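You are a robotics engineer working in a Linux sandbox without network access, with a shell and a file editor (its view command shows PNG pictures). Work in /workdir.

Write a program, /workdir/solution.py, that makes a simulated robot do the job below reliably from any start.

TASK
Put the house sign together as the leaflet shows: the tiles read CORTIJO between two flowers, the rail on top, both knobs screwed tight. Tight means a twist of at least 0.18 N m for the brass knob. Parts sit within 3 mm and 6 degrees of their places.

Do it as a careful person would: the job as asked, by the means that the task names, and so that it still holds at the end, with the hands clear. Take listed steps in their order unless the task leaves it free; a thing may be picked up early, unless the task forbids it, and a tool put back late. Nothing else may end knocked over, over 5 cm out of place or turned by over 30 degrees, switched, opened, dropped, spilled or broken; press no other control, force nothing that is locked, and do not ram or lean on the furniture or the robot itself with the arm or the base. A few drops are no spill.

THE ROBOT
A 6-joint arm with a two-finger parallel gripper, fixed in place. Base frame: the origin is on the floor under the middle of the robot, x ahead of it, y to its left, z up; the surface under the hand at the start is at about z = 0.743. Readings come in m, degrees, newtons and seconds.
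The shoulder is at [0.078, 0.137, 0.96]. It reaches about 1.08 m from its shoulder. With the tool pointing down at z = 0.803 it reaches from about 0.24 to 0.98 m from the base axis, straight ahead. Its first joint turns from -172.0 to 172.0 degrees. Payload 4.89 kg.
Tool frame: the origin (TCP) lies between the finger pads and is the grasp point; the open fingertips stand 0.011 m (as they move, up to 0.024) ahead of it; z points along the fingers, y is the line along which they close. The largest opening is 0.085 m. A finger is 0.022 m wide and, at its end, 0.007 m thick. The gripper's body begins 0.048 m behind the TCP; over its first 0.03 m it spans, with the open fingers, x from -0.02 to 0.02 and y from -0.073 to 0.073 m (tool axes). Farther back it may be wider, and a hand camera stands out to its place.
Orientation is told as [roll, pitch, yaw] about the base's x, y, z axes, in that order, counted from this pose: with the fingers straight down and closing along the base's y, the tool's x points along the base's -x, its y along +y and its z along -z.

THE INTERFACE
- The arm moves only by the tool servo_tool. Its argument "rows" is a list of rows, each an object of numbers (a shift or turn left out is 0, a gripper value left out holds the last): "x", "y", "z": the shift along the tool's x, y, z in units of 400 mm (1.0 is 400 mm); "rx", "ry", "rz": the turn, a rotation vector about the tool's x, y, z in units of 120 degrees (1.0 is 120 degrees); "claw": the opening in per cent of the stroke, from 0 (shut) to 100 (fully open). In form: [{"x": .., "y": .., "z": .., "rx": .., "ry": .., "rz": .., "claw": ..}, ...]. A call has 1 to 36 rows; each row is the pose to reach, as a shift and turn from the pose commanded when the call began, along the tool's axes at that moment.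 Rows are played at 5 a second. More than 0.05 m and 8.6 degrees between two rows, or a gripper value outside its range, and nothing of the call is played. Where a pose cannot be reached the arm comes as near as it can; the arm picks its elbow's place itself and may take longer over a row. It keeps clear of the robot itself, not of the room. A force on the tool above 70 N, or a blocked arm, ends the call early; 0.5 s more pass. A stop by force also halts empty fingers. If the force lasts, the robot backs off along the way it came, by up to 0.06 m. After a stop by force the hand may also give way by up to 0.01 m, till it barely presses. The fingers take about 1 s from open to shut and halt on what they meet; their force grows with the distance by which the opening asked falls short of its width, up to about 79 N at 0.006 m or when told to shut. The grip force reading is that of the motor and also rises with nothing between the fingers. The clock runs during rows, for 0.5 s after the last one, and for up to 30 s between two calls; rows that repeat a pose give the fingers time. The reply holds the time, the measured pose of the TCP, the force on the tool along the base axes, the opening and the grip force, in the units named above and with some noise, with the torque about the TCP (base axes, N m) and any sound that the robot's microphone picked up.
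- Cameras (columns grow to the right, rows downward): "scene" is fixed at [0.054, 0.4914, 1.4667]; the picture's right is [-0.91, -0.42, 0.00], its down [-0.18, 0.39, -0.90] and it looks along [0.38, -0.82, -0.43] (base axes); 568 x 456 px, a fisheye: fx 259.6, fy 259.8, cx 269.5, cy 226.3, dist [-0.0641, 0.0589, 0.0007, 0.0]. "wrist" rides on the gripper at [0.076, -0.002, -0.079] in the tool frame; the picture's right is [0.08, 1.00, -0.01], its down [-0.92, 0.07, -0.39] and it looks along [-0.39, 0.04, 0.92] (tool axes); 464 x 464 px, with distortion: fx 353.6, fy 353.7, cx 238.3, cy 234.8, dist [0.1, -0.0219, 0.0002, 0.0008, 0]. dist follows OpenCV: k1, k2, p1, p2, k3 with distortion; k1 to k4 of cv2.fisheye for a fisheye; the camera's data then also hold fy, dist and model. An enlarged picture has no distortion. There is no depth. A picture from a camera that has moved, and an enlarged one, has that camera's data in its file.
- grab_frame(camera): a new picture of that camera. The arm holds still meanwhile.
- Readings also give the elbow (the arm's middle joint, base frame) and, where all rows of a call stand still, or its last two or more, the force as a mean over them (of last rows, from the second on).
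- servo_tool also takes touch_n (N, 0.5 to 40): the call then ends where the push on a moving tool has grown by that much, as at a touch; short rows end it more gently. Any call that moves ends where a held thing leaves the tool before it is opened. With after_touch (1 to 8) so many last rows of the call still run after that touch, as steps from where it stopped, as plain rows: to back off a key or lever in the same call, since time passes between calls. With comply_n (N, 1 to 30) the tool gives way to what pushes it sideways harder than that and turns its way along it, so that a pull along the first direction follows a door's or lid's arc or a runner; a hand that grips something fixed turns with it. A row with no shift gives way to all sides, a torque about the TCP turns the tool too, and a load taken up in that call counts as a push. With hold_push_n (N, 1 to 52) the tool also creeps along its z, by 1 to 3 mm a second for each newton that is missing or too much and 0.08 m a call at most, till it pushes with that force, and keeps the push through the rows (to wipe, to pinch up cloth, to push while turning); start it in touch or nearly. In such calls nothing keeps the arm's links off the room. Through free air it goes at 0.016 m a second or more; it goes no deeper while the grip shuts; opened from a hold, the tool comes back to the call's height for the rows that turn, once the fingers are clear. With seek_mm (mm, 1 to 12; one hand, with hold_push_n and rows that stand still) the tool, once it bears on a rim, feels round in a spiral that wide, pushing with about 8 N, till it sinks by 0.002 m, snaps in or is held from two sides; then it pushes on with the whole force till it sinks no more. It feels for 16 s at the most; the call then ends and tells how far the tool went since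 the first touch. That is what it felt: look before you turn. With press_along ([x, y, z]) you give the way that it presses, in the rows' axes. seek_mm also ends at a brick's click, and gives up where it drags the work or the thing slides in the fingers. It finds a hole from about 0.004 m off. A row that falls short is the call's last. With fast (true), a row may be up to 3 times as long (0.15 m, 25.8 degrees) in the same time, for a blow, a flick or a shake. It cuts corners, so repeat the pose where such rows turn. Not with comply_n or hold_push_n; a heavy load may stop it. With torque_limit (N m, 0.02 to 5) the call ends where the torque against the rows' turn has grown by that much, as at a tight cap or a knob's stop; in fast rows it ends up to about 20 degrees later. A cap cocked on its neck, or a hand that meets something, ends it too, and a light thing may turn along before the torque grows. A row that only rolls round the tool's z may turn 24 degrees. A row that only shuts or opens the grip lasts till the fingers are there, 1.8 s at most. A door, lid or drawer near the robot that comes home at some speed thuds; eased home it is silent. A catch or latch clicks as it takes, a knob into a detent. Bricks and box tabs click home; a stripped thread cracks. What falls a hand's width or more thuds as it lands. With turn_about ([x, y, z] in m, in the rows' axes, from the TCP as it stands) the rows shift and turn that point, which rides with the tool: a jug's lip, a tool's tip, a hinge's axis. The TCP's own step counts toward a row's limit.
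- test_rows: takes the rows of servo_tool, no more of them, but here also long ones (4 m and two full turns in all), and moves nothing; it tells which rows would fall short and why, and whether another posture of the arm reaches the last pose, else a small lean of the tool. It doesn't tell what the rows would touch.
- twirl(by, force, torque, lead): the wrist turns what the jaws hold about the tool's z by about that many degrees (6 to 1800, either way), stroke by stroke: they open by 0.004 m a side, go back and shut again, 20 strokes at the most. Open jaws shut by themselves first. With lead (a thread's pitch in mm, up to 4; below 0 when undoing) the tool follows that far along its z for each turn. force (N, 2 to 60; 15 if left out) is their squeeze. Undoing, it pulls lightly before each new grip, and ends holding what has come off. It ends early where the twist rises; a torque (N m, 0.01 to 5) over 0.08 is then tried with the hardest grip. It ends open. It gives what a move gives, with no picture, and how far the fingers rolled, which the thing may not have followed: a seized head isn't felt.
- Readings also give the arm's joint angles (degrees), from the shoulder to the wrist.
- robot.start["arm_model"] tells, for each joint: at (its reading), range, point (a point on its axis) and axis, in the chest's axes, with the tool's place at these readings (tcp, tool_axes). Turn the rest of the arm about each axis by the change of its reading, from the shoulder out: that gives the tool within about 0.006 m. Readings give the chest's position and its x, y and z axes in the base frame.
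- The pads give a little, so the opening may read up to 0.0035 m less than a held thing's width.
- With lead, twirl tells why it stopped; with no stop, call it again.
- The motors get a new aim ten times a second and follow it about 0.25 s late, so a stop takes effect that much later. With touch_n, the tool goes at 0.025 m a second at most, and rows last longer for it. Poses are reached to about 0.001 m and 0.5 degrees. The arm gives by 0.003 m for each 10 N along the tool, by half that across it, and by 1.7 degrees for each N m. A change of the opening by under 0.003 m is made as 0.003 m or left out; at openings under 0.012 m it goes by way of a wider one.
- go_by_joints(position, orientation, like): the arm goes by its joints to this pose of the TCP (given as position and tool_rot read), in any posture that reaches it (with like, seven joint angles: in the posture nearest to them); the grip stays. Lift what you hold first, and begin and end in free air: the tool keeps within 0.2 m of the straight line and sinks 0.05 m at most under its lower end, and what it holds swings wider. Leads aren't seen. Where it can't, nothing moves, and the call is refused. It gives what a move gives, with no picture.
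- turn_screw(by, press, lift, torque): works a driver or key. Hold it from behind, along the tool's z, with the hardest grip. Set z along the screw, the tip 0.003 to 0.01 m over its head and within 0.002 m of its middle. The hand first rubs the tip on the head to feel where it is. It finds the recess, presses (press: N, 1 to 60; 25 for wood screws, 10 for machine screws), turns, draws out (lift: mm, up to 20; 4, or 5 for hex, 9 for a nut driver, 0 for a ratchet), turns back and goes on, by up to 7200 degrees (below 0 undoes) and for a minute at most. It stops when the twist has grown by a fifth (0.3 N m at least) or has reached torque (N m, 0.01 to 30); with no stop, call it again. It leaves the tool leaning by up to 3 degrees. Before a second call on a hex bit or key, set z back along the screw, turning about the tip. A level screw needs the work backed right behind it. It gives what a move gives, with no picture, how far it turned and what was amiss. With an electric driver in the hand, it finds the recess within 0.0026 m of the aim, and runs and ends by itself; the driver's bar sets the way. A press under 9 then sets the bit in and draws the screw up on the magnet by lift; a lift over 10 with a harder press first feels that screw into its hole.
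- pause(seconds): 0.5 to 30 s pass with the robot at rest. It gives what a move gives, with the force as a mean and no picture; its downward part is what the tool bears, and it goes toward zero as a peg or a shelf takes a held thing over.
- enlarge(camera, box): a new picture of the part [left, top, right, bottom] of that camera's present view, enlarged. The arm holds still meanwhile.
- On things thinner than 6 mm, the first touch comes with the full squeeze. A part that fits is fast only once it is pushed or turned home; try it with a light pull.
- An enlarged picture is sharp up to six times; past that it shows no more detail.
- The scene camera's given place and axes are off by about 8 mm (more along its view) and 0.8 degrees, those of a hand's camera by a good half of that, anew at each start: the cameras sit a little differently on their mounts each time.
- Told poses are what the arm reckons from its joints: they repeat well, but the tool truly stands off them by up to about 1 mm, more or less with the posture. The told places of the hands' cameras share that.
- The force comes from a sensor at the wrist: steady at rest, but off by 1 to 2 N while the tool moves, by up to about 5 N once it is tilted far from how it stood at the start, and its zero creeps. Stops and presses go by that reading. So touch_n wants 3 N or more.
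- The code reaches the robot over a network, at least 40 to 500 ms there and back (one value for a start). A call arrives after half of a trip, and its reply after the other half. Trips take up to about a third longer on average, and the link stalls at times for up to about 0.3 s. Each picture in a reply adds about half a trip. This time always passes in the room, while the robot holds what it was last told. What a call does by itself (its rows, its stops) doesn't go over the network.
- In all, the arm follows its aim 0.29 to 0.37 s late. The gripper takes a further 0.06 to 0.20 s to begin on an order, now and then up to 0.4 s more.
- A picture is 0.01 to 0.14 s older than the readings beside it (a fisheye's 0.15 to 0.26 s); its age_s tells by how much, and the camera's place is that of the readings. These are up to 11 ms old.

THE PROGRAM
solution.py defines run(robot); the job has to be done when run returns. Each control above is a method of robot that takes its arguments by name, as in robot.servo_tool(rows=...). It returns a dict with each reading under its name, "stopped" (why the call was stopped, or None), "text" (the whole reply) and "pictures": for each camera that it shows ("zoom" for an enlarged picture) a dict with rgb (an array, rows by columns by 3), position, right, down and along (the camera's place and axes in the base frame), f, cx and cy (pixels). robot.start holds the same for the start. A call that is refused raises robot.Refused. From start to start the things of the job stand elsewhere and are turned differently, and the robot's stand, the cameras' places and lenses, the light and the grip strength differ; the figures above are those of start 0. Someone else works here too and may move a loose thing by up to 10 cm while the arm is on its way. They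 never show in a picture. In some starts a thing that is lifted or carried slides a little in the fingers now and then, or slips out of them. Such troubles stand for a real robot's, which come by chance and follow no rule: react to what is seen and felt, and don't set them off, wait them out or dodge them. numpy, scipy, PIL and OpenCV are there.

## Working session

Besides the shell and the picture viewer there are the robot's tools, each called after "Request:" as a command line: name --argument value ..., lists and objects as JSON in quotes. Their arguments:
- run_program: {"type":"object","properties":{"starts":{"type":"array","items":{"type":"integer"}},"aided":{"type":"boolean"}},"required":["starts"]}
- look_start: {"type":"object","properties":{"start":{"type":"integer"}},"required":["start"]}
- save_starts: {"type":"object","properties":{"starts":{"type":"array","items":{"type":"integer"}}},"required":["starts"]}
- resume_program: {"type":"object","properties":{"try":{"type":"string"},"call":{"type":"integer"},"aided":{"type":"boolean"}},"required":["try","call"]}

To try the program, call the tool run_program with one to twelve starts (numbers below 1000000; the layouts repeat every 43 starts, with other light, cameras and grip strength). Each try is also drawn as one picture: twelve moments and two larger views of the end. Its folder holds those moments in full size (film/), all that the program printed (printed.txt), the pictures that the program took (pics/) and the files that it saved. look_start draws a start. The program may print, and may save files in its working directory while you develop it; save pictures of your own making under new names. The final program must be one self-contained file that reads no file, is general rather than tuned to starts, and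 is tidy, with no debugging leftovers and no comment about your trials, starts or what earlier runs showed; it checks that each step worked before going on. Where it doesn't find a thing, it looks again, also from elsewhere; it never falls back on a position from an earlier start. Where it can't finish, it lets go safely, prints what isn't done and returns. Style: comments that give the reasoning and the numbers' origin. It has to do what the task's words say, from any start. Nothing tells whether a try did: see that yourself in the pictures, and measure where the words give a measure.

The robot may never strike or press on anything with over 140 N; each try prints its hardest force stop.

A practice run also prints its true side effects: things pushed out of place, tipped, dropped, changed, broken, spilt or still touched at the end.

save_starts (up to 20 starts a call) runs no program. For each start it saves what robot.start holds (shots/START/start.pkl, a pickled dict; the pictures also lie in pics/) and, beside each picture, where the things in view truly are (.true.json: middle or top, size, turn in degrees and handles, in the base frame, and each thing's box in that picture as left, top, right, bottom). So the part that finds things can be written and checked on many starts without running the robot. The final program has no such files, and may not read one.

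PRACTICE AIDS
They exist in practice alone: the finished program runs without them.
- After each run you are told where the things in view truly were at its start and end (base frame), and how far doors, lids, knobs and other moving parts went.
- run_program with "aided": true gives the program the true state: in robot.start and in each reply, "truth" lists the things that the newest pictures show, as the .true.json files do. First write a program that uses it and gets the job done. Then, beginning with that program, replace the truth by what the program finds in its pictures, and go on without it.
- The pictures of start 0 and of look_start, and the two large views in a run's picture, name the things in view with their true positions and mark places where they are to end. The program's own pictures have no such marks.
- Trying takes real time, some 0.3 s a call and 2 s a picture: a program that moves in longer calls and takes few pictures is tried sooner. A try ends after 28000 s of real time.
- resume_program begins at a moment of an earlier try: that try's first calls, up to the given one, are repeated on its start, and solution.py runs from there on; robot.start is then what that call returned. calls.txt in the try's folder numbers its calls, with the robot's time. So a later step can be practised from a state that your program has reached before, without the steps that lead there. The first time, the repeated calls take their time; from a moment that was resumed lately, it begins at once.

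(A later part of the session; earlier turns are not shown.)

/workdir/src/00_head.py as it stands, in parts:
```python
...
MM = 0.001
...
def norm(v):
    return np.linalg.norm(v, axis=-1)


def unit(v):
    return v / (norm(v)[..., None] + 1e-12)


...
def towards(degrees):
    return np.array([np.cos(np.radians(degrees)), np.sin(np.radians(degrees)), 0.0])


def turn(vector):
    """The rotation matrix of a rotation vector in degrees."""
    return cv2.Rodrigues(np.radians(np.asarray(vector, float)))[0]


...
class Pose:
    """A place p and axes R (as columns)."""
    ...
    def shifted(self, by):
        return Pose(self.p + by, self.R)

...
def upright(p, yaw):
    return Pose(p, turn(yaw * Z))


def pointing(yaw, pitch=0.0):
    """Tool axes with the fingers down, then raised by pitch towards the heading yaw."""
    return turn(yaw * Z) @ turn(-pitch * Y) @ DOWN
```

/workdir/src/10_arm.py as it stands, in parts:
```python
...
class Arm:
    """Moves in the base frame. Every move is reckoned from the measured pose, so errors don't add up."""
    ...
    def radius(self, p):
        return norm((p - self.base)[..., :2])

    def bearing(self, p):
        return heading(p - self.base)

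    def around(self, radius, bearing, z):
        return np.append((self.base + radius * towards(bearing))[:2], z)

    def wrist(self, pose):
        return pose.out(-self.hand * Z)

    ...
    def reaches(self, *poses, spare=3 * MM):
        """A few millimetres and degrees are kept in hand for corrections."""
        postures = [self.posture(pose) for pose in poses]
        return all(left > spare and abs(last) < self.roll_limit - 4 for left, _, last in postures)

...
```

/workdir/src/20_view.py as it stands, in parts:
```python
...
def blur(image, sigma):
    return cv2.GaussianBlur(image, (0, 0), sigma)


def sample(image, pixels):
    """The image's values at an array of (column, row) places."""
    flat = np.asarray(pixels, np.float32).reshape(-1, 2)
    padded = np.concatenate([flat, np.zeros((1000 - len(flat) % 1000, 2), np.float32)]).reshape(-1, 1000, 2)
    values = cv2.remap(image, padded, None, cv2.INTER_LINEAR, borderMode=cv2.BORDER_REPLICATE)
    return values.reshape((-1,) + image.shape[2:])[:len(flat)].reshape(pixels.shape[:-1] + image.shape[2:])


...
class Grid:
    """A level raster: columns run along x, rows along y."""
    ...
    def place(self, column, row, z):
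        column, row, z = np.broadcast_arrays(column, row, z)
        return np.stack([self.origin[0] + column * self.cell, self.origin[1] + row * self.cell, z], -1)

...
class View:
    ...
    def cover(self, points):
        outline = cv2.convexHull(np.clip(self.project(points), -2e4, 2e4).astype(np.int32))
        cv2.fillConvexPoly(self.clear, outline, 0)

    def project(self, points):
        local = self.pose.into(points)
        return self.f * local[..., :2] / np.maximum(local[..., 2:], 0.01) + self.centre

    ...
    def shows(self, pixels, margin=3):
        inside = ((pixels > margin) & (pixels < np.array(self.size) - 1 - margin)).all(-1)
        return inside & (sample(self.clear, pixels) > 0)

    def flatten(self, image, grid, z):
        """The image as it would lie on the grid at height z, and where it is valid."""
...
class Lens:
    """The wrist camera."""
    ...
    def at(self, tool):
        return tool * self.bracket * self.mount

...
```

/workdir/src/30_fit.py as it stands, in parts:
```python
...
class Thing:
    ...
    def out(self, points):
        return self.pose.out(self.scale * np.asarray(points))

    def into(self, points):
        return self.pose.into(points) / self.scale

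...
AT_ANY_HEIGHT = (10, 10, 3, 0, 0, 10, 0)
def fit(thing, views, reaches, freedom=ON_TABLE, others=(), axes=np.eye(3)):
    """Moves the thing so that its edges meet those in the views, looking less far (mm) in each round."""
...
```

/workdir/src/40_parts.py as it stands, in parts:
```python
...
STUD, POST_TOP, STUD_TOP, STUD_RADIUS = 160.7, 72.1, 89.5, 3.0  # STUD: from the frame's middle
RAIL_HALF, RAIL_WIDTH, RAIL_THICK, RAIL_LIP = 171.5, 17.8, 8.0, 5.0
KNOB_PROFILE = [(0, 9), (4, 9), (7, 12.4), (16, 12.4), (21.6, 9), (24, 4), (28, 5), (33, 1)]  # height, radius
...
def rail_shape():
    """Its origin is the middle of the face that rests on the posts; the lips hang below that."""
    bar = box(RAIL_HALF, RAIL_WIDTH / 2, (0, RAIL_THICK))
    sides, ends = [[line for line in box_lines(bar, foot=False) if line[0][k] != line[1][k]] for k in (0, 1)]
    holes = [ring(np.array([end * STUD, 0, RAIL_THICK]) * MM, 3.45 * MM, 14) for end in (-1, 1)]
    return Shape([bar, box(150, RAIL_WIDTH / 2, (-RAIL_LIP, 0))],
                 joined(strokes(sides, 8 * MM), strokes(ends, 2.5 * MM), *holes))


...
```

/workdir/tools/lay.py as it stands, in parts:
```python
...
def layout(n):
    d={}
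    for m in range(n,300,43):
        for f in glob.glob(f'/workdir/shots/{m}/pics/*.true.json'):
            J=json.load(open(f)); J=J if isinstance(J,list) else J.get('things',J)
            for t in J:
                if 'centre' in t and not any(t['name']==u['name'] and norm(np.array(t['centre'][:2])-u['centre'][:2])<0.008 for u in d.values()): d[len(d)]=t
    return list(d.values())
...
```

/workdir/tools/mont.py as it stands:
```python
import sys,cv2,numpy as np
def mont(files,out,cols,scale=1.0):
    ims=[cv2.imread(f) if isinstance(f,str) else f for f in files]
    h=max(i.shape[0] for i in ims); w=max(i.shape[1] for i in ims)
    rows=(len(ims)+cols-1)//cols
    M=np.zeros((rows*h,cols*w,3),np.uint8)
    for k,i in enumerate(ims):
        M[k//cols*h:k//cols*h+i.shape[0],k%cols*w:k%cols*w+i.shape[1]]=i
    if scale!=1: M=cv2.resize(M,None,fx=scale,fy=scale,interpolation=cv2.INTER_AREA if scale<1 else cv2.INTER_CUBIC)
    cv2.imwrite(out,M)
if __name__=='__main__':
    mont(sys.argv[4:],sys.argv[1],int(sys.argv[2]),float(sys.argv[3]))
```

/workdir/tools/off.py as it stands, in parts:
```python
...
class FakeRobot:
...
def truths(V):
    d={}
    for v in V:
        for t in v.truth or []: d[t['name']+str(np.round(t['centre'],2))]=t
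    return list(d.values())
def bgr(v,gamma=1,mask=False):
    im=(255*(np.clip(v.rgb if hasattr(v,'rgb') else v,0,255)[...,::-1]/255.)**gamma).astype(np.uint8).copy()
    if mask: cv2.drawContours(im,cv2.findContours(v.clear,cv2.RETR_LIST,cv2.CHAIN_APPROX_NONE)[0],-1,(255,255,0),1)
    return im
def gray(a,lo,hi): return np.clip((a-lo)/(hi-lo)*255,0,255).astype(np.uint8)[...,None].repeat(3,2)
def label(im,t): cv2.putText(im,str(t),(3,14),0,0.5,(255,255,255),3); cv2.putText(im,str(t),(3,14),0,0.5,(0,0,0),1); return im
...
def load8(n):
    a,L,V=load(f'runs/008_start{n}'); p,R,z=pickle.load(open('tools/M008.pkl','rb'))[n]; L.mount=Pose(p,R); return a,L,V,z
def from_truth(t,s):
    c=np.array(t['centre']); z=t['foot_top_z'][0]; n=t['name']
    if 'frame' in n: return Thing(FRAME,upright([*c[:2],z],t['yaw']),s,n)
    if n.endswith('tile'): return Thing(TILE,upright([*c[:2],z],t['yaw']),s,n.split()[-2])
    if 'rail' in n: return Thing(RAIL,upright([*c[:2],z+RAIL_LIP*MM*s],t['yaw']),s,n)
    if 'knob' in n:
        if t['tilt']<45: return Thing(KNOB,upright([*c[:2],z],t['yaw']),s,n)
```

View /tmp/m.png

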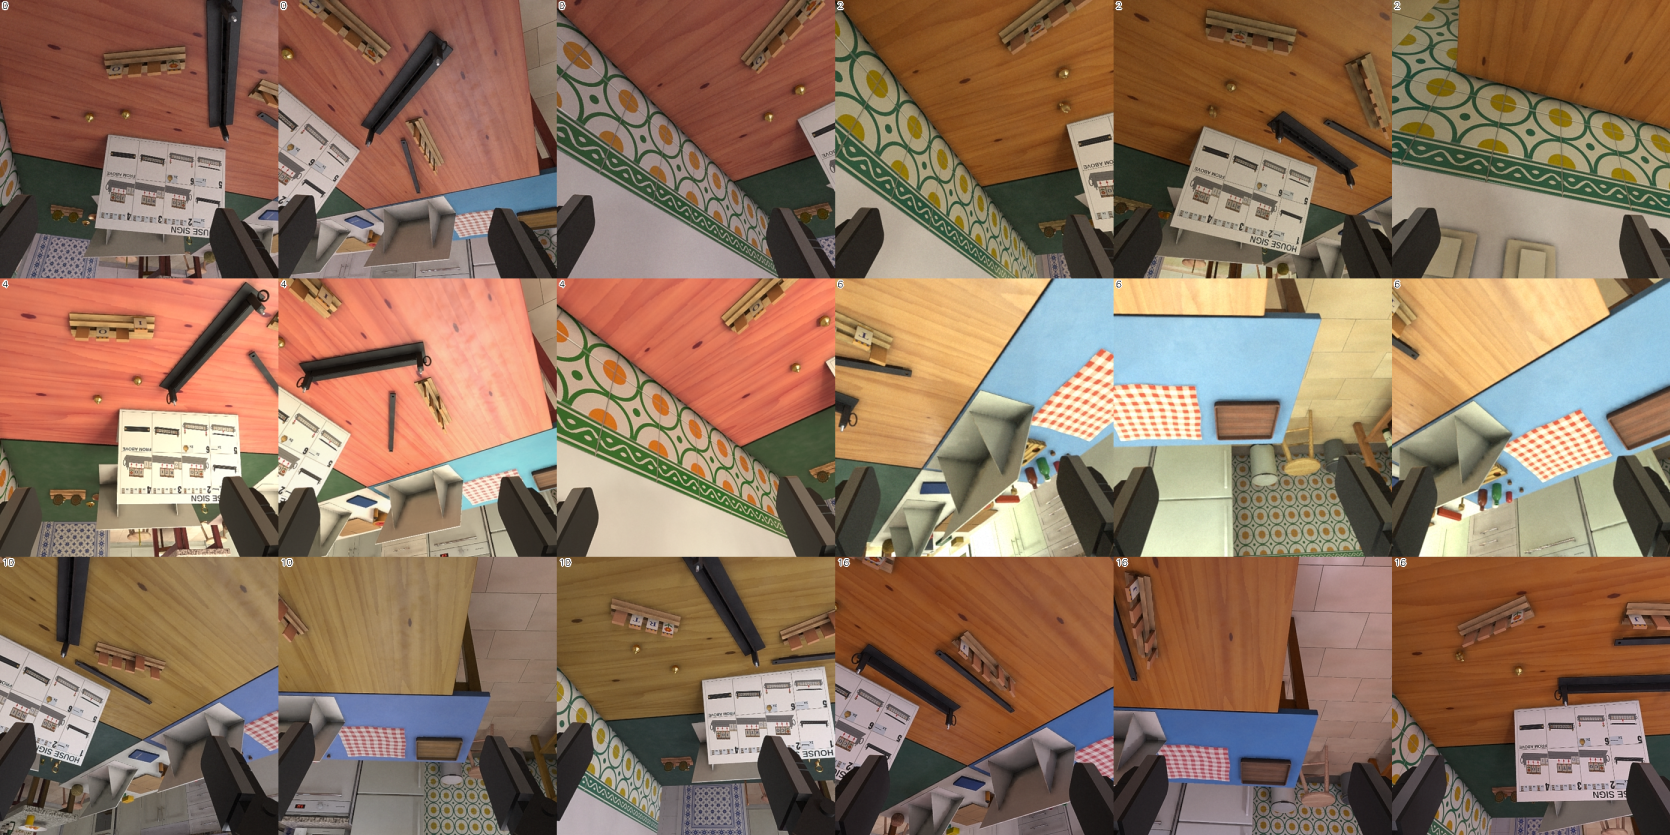

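```bash
cd /workdir && python3 - <<'E'
p='src/40_parts.py'; s=open(p).read()
s=s.replace("RAIL_HALF, RAIL_WIDTH, RAIL_THICK, RAIL_LIP = 171.5, 17.8, 8.0, 5.0","RAIL_HALF, RAIL_WIDTH, RAIL_THICK, RAIL_LIP = 171.5, 17.8, 5.5, 7.5")
s=s.replace("3.45 * MM, 14","3.9 * MM, 14")
open(p,'w').write(s)
E
cat > src/50_find.py <<'E'
# ---------------------------------------------------------------- finding the parts

def mosaic(views, grid, z, feature):
    """The mean over the views of a feature of the picture as it would lie at height z.
    Only what is at that height falls on the same cells in all of them."""
    total, count = 0, np.float32(0.01)
    for view in views:
        flat, valid = view.flatten(view.rgb, grid, z)
        total, count = total + feature(flat, view) * valid[..., None], count + valid[..., None]
    return total / count, count


def warmth(rgb):
    return (rgb[..., 0] - rgb[..., 2]) / (rgb[..., 0] + rgb[..., 2] + 20)


def iron_and_wood(flat, view):
    """Wood of any stain is warm in colour; iron has less than half as much red."""
    pixels = view.rgb[::4, ::4]
    red = np.median(np.append(pixels[warmth(pixels) > 0.15, 0], 128))
    iron = np.clip((0.7 - flat[..., 0] / red) / 0.2, 0, 1)
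    return np.dstack([iron, np.clip(warmth(flat) / 0.06 - 1, 0, 1) * (1 - iron)]).astype(np.float32)


def edge_field(flat, view):
    """Edges as vectors at twice the angle of their normals, so that dark to light and light to dark agree."""
    flat = blur(flat, 0.7)
    gx, gy = cv2.Scharr(flat, -1, 1, 0, scale=1 / 32), cv2.Scharr(flat, -1, 0, 1, scale=1 / 32)
    add = np.ones((1, 3))
    cosine, sine = cv2.transform(gx * gx - gy * gy, add), cv2.transform(2 * gx * gy, add)
    square = cv2.magnitude(cosine, sine) + 1e-6
    change = np.sqrt(square) / (blur(cv2.transform(flat, add), 2) / np.sqrt(3) + 40)
    return np.dstack([cosine, sine]) * (change / (change + 0.03) / square)[..., None].astype(np.float32)


def patch_mean(image, size, offset=(0, 0)):
    """For each cell the mean over a rectangle of this size that lies this far from it (in cells)."""
    mean = cv2.blur(image, tuple(2 * int(v / 2) + 1 for v in size))
    return cv2.warpAffine(mean, np.array([[1.0, 0, -offset[0]], [0, 1, -offset[1]]]), image.shape[::-1])


def summits(score, count):
    rows, columns = np.nonzero((score == cv2.dilate(score, np.ones((9, 9)))) & (score > 0.3 * score.max()))
    order = np.argsort(-score[rows, columns])[:count]
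    return zip(columns[order], rows[order])


def best_places(image, grid, z, yaws, rate, count, apart):
    """Rates the image turned to each yaw. Gives the best ratings and poses, none close to a better one."""
    found, middle = [], (grid.count // 2,) * 2
    for yaw in yaws:
        warp = cv2.getRotationMatrix2D(middle, yaw, 1)
        score = rate(cv2.warpAffine(image, warp, image.shape[:2]), yaw)
        found += [(score[row, column], upright(grid.place(*cv2.invertAffineTransform(warp) @ (column, row, 1), z), yaw))
                  for column, row in summits(score, count)]
    best = []
    for score, pose in sorted(found, key=lambda item: -item[0]):
        if len(best) < count and all(norm(pose.p - other.p) > apart for _, other in best):
            best.append((score, pose))
    return best


def dark_bars(views, grid, z, length, width, gap):
    """Bars of iron with wood on all sides, a gap away."""
    length, width, gap = np.array([length, width, gap]) / grid.cell

    def rate(image, yaw):
        iron, wood = cv2.split(image)
        sides = [patch_mean(wood, (length, 5), (0, k * (width / 2 + gap))) for k in (-1, 1)]
        ends = [patch_mean(iron, (7, width), (k * (length / 2 + gap), 0)) for k in (-1, 1)]
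        return patch_mean(iron, (length, width)) ** 2 * np.sqrt(abs(np.minimum(*sides))) * (1 - 0.15 * sum(ends))

    return best_places(mosaic(views, grid, z, iron_and_wood)[0], grid, z, range(0, 180, 2), rate, 3, 0.03)


def shared_edges(views, grid, z):
    """Thin edges at height z. Few views prove less than many; wood grain runs on evenly and cancels."""
    field, count = mosaic(views, grid, z, edge_field)
    return (field - blur(field, 3)) * count / (count + 1.5)


def rectangles(views, grid, z, length, width, count):
    length, width = length / grid.cell, width / grid.cell

    def rate(field, yaw):
        across = field @ towards(2 * yaw)[:2].astype(np.float32)
        sides = [-patch_mean(across, (length - 3, 1), (0, k * width / 2)) for k in (-1, 1)]
        ends = [patch_mean(across, (1, width - 2), (k * length / 2, 0)) for k in (-1, 1)]
        return sum(sides) + np.minimum(*sides) + 0.5 * sum(ends)

    return best_places(shared_edges(views, grid, z), grid, z, range(0, 180, 5), rate, count, 9 * MM)


def circles(views, grid, z, radius, count):
    x, y = np.meshgrid(*[np.arange(-15, 16)] * 2)
    rim = np.exp(-0.5 * ((np.hypot(x, y) - radius / grid.cell) / 1.2) ** 2 + 2j * np.arctan2(y, x))
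    rim /= abs(rim).sum()

    def rate(field, yaw):
        return cv2.filter2D(field[..., 0], -1, rim.real) + cv2.filter2D(field[..., 1], -1, rim.imag)

    field, seen = mosaic(views, grid, z, edge_field)
    return best_places(field * seen / (seen + 1.5), grid, z, [0], rate, count, 18 * MM)


E
cat > /tmp/a.py <<'E'
import sys; sys.path.insert(0,'tools')
from off import *
for n in (0,2,4,6,10,16):
    a,L,V,z=load8(n); TT=truths(V); f=[t for t in TT if 'frame' in t['name']][0]; s=f['size'][0]/.385; az=a.bearing(np.array(f['centre']))
    S=[v for v in V if v.tag=='survey']; S=[S[i] for i in (0,1,2,3,4,5,8,10,11,12,13)]; c=a.around(0.76,az+5,0)
    def rep(name,found,key):
        P=np.array([t['centre'][:2] for t in TT if key(t['name'])])
        print('  ',name,'%.1fs'%(time.time()-t0),' '.join('%.2f%s'%(sc,'(%.0f)'%(norm(P-p.p[:2]).min()*1000) if norm(P-p.p[:2]).min()<(0.012 if name in('tile','knob') else .05) else 'x') for sc,p in found))
    print(n); t0=time.time(); rep('pan',dark_bars([v for v in V if v.tag=='pan'],Grid(a.around(.5,a.bearing(a.pose.p),0),1.0,0.006),0.745,0.33,0.06,0.05),lambda n:'frame' in n)
    t0=time.time(); rep('frame',dark_bars(S,Grid(c,0.66,0.004),z+0.006,0.33,0.06,0.04),lambda n:'frame' in n)
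    t0=time.time(); rep('rail',dark_bars(S,Grid(c,0.7,0.003),z+0.013,0.343*s,0.016,0.014),lambda n:'rail' in n)
    t0=time.time(); rep('tile',rectangles(S,Grid(c,0.6,0.00125),z+0.0058+0.0598*s,0.0302*s,0.0072*s,16),lambda n:n.endswith('tile'))
    t0=time.time(); rep('knob',circles(S,Grid(c,0.6,0.00125),z+0.014*s,0.013*s,8),lambda n:'knob' in n)
E
python3 /tmp/a.py
```

```text
0
   pan 0.3s 0.91(1) 0.31(32) 0.28(40)
   frame 0.3s 0.93(7) 0.33(45) 0.31(28)
   rail 0.7s 0.78(4) 0.51x 0.45x
   tile 1.5s 1.29(0) 1.25(1) 1.21(2) 1.20(1) 1.19(1) 1.15(2) 1.13(1) 1.10(0) 1.02(1) 0.76x 0.72x 0.70x 0.69x 0.68x 0.68x 0.66x
   knob 0.5s 0.33(0) 0.32(1) 0.23x 0.17x 0.15x 0.15x 0.14x 0.14x
2
   pan 0.3s 0.90(2) 0.52x 0.50x
   frame 0.3s 0.93(3) 0.47(42) 0.39x
   rail 0.6s 0.91(2) 0.51x 0.50x
   tile 1.4s 1.30(1) 1.28(0) 1.16(0) 1.04(1) 0.96(1) 0.80x 0.73x 0.71x 0.71(0) 0.70(1) 0.68x 0.68x 0.67x 0.67x 0.66(1) 0.65x
   knob 0.5s 0.26(2) 0.25x 0.22(10) 0.21x 0.17x 0.16x 0.15x 0.15x
4
   pan 0.3s 0.94(1) 0.44(38) 0.40x
   frame 0.3s 0.95(2) 0.43x 0.42x
   rail 0.7s 0.91(5) 0.66x 0.57x
   tile 1.3s 1.13(1) 1.11(0) 1.03(1) 0.94(1) 0.93(1) 0.87(1) 0.79(0) 0.74(0) 0.73(2) 0.70x 0.66x 0.62x 0.61x 0.59x 0.59x 0.56x
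   knob 0.4s 0.39(1) 0.26x 0.23(1) 0.19x 0.18x 0.17x 0.17x
6
   pan 0.3s 0.65x 0.60x 0.54x
   frame 0.3s 0.88(5) 0.40x 0.39x
   rail 0.7s 0.91(2) 0.46x 0.45x
   tile 1.3s 1.19(1) 0.93(0) 0.93(1) 0.81(1) 0.75(1) 0.69x 0.68(0) 0.67x 0.67(9) 0.65x 0.63x 0.63x 0.62x 0.62x 0.61x 0.60x
   knob 0.5s 0.33(2) 0.33x 0.24x 0.24x 0.22x 0.22x 0.19x 0.18x
10
   pan 0.3s 0.72(19) 0.35x 0.34x
   frame 0.3s 0.94(2) 0.44x 0.33x
   rail 0.7s 0.86(7) 0.47x 0.41x
   tile 1.4s 1.38(2) 1.36(1) 1.24(2) 1.22(2) 1.10(1) 1.05(1) 1.03(1) 0.96(2) 0.94(2) 0.78x 0.78x 0.77(11) 0.71(11) 0.67x 0.60x 0.60x
   knob 0.5s 0.30(2) 0.30(2) 0.22x 0.20x 0.15x 0.15x 0.14x 0.14x
16
   pan 0.2s 0.84(10) 0.51x 0.51x
   frame 0.3s 0.95(4) 0.59x 0.41x
   rail 0.6s 0.90(3) 0.46x 0.46x
   tile 1.1s 1.49(1) 1.35(1) 1.34(0) 1.27(1) 1.24(1) 1.20(2) 1.17(2) 1.09(1) 0.90x 0.88(1) 0.85x 0.79x 0.79x 0.79x 0.74x 0.73x
   knob 0.5s 0.30(2) 0.26x 0.21x 0.17x 0.16(9) 0.15x 0.15x 0.14x
```

```bash
cd /workdir && cat > /tmp/a.py <<'E'
import sys; sys.path.insert(0,'tools')
from off import *
ims=[]
for n in (2,6):
    a,L,V,z=load8(n); TT=truths(V); f=[t for t in TT if 'frame' in t['name']][0]; s=f['size'][0]/.385
    S=[v for v in V if v.tag=='survey']; S=[S[i] for i in (0,1,2,3,4,5,8,10,11,12,13)]
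    for h in [t for t in TT if 'holder' in t['name']][:2]:
        g=Grid(h['centre'],0.14,0.00125); zz=z+0.0058+0.0598*s
        E=shared_edges(S,g,zz); row=[gray(norm(E),0,.45)]
        for v in S:
            fl,ok=v.flatten(v.rgb,g,zz)
            if ok[112,112]: row.append(label(bgr(fl*ok[...,None]),v.index-3))
        ims+=(row+[row[0]*0]*8)[:8]
mont(ims,'/tmp/m.png',8)
E
python3 /tmp/a.py
```

```text
(no output)
```

View /tmp/m.png

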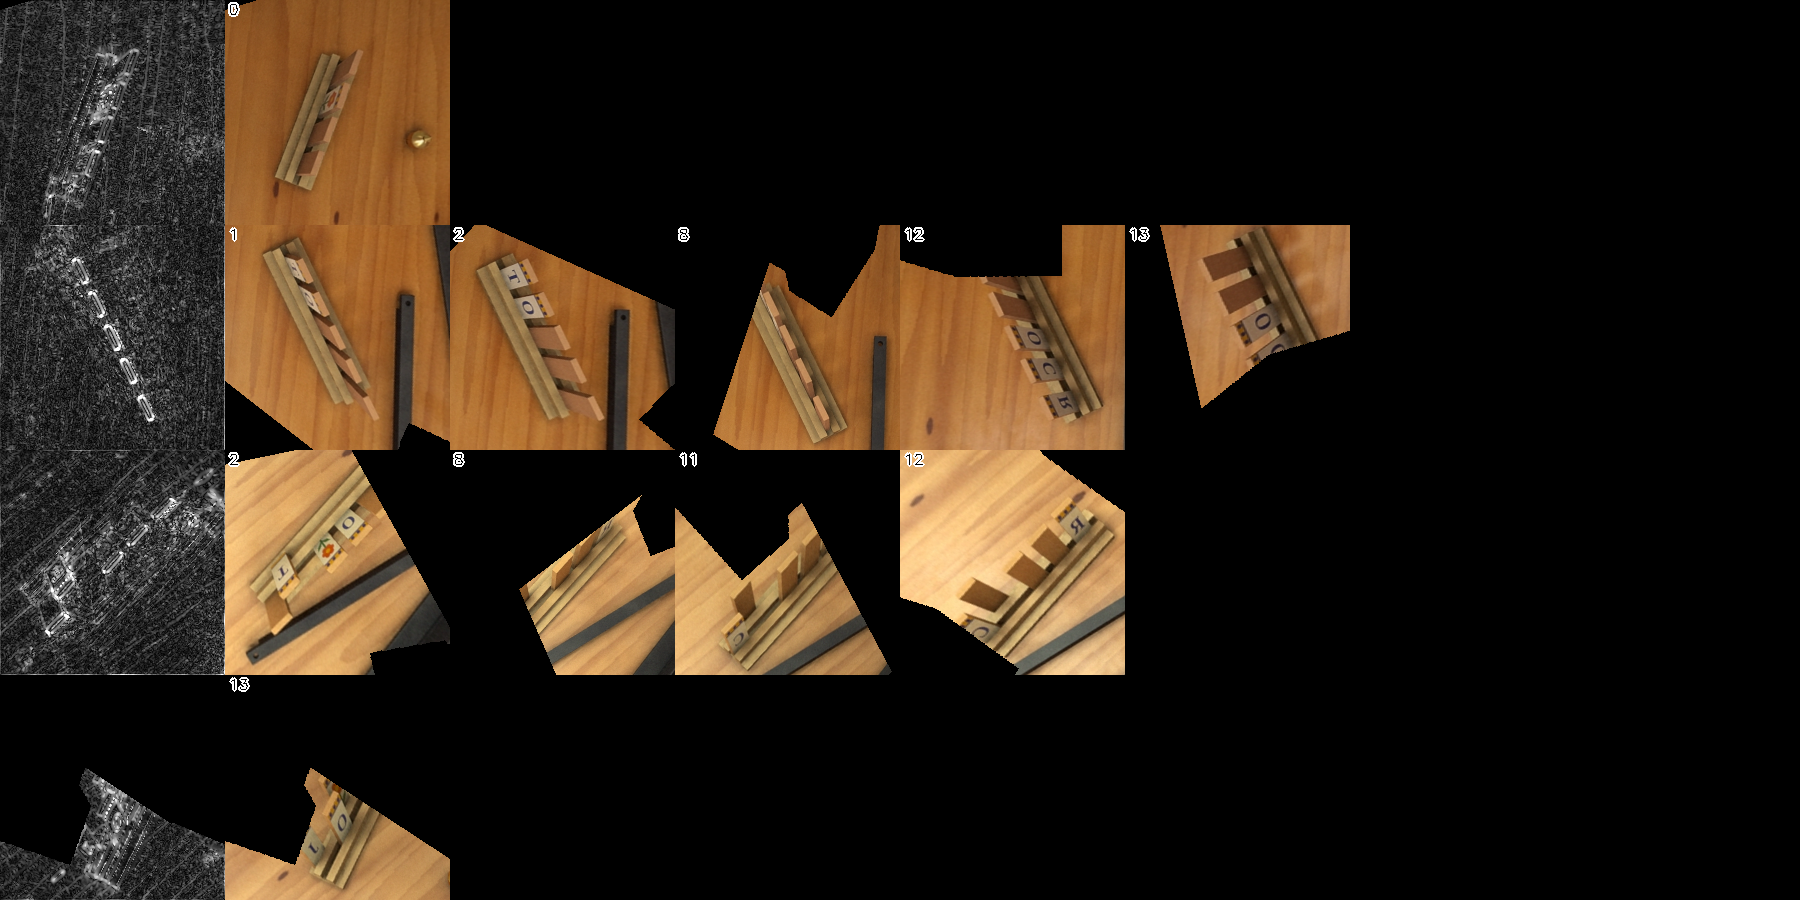

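```bash
cd /workdir && cat > tools/cover.py <<'E'
import sys; sys.path.insert(0,'tools')
from lay import *
a=Arm(FakeRobot(0)); L=Lens(a); P=[]
for n in range(40):
    T=layout(n); f=[t for t in T if 'frame' in t['name']][0]; az=a.bearing(np.array(f['centre']))
    for t in T:
        if t['name'].endswith('tile') or 'brass knob' in t['name']: P.append(np.r_[((np.array(t['centre'])-a.base)@turn(az*Z))[:2]+a.base[:2],0.805 if 'tile' in t['name'] else 0.755])
P=np.array(P); print('x',P[:,0].min()-.06,P[:,0].max()-.06,'y',P[:,1].min(),P[:,1].max(),'bearing',min(map(a.bearing,P)),max(map(a.bearing,P)))
G=np.array([[x,y,0] for x in np.arange(.3,1.2,.03) for y in np.arange(-.6,.7,.03)]); d=norm(G[:,None,:2]-P[None,:,:2]); G[:,2]=P[d.argmin(1),2]; W=np.where(d.min(1)<.03,1,.3)[d.min(1)<.1]; G=G[d.min(1)<.1]
_,_,V,_=load8(0); v0=V[5]; clear=v0.clear
def vis(c):
    r,b,h,y,p=c; T=Pose(a.around(r,b,.74+h),pointing(b+y,p)); w=a.wrist(T)
    if not a.reaches(T,spare=.008) or w[1]<-.2 or a.radius(w)<.44 or (b>15 and a.radius(w)<.5): return None
    cam=L.at(T); loc=cam.into(G); u=v0.f*loc[:,:2]/np.maximum(loc[:,2:],.01)+v0.centre; e=unit(cam.p-G)
    ok=v0.shows(u,15)*np.clip((e[:,2]-.5)/.25,0,1); return np.c_[ok,ok[:,None]*e[:,:2]/e[:,2:],ok*norm(e[:,:2]/e[:,2:])**2]
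C=[(r,b,.36 if r<.8 else .32,y,p) for r in (.44,.5,.56,.62,.68,.74,.82) for b in range(-25,31,5) for y in (0,40,-40,80,-80,120,-120,155,-165) for p in (-15,-5,5)]
C=[(c,x) for c,x in ((c,vis(c)) for c in C) if x is not None]; A=np.array([x for _,x in C],np.float32); print(A.shape)
def val(S):
    n=S[...,0]; spread=S[...,3]-(S[...,1]**2+S[...,2]**2)/(n+1e-6)
    return -((np.exp(-n/1.5)+.5*np.exp(-spread/.35))*W).sum(-1)/W.sum()
for N in (10,12):
    sel=[]
    for it in range(N*5):
        if len(sel)==N: sel.pop(0)
        sel.append(int(np.argmax(val(A[sel].sum(0)+A))))
    S=A[sel].sum(0); print(N,val(S),np.percentile(S[W==1,0],[0,2,10,50]),np.percentile(S[:,0],[0,2,10,50]),sorted(C[i][0] for i in sel))
E
python3 tools/cover.py
```

```text
x 0.4407348937237024 0.9203276314384365 y -0.4329917651403905 0.45382912087742505 bearing -37.68257389609523 34.40610151033347
(1670, 602, 4)
10 -0.15999221793380836 [1.36 2.02 2.92 4.42] [0.19 0.41 1.41 3.62] [(0.5, -20, 0.36, 0, 5), (0.56, 0, 0.36, -80, 5), (0.56, 30, 0.36, -40, 5), (0.62, -20, 0.36, 120, -5), (0.68, 10, 0.36, 80, 5), (0.74, -20, 0.36, 120, -15), (0.74, -10, 0.36, -120, 5), (0.74, 25, 0.36, -80, 5), (0.74, 30, 0.36, -80, 5), (0.82, 5, 0.32, 80, 5)]
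12 -0.10989288737130148 [2.03 2.91 3.72 5.  ] [0.19 1.   1.7  4.2 ] [(0.5, -20, 0.36, 0, 5), (0.5, -5, 0.36, -40, 5), (0.56, 0, 0.36, -80, 5), (0.56, 30, 0.36, -40, 5), (0.62, -25, 0.36, 120, -15), (0.68, 5, 0.36, 80, 5), (0.74, -20, 0.36, 120, -15), (0.74, -10, 0.36, -120, 5), (0.74, 25, 0.36, -165, -5), (0.74, 25, 0.36, -80, 5), (0.74, 30, 0.36, -80, 5), (0.82, 5, 0.32, 80, 5)]
```

```bash
cd /workdir && python3 - <<'E'
s=open('tools/cover.py').read()
s=s.replace("P=np.array(P); print","""    for t in T:
        if 'rail' in t['name'] or 'frame' in t['name']:
            for e in (-.17,0,.17): Q.append(np.r_[((np.array(t['centre'])+e*towards(t['yaw'])-a.base)@turn(az*Z))[:2]+a.base[:2],0.76])
P=np.array(P); print""").replace("P=[]","P=[];Q=[]")
s=s.replace("_,_,V,_=load8","G=np.r_[G,Q]; W=np.r_[W,np.full(len(Q),.25)]\n_,_,V,_=load8").replace("(10,12)","(13,14)").replace("np.percentile(S[:,0],[0,2,10,50])","np.percentile(S[W==.3,0],[0,2,10,50]),np.percentile(S[W==.25,0],[0,2,10,50])")
open('tools/cover.py','w').write(s)
E
python3 tools/cover.py; cat > /tmp/a.py <<'E'
import sys; sys.path.insert(0,'tools')
from off import *
acc={}; ims=[]
for n in (0,2,4,6,10,16):
    a,L,V,z=load8(n); TT=truths(V); f=[t for t in TT if 'frame' in t['name']][0]; s=f['size'][0]/.385
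    T=sorted([from_truth(t,s) for t in TT if t['name'].endswith('tile')],key=lambda t:t.name); H=[v for v in V if v.tag=='holder']; row=[]
    for t in T:
        t.pose=t.pose.shifted((z-f['foot_top_z'][0])*Z); fit(t,[v for v in V if v.tag in('holder','survey')],(3,1.5,1),AT_ANY_HEIGHT,T)
        x,zz=np.meshgrid(np.arange(-17,17.01,.25),np.arange(62,9.99,-.25)); P=t.out(np.stack([x,0*x-3.6,zz],-1)*MM)
        c=t.out([0,0,.035]); v=max(H,key=lambda v:v.shows(v.project(c))*(unit(v.pose.p-c)@-t.pose.R[:,1]))
        im=sample(v.rgb,v.project(P)); row.append(bgr(im)); acc.setdefault(t.name,[]).append(im/np.percentile(im[60:150,15:120],80,axis=(0,1))*220)
    if n in(0,6,10): ims+=(row+[row[0]*0]*9)[:9]
for k in acc:
    im=bgr(np.median(acc[k],axis=0))
    for zz in range(10,61,5): cv2.line(im,(0,(62-zz)*4),(8 if zz%10==0 else 3,(62-zz)*4),(0,255,0))
    for x in range(-15,16,5): cv2.line(im,((x+17)*4,200),((x+17)*4,208),(0,255,0))
    ims.append(im)
pickle.dump({k:np.median(acc[k],axis=0) for k in acc},open('tools/faces.pkl','wb'))
mont(ims,'/tmp/m.png',9,1.3)
E
python3 /tmp/a.py
```

```text
x 0.4407348937237024 0.9203276314384365 y -0.4329917651403905 0.45382912087742505 bearing -37.68257389609523 34.40610151033347
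(1670, 842, 4)
13 -0.10370829577197145 [2.33 3.   3.8  5.  ] [0.39 1.   1.4  2.92] [0.04 0.37 1.99 5.19] [(0.5, -20, 0.36, 0, 5), (0.5, 0, 0.36, -80, 5), (0.5, 15, 0.36, 0, 5), (0.62, -25, 0.36, 120, -15), (0.62, -15, 0.36, 120, 5), (0.68, 30, 0.36, -80, 5), (0.74, -20, 0.36, 80, -15), (0.74, 5, 0.36, -80, 5), (0.74, 5, 0.36, 80, 5), (0.74, 30, 0.36, -80, 5), (0.74, 30, 0.36, -40, 5), (0.82, -15, 0.32, -120, 5), (0.82, 5, 0.32, 80, 5)]
14 -0.08993469545058232 [2.43 3.   3.88 5.87] [0.21 1.   1.72 3.  ] [0.23 0.59 2.55 5.62] [(0.5, -20, 0.36, 0, 5), (0.5, -20, 0.36, 40, 5), (0.56, 0, 0.36, -80, 5), (0.56, 30, 0.36, -40, 5), (0.62, -25, 0.36, 120, -15), (0.62, 5, 0.36, 80, 5), (0.74, -20, 0.36, 80, -15), (0.74, -10, 0.36, -120, 5), (0.74, 5, 0.36, -80, 5), (0.74, 10, 0.36, 40, 5), (0.74, 25, 0.36, -165, -5), (0.74, 30, 0.36, -80, 5), (0.74, 30, 0.36, -40, 5), (0.82, 5, 0.32, 80, 5)]
```

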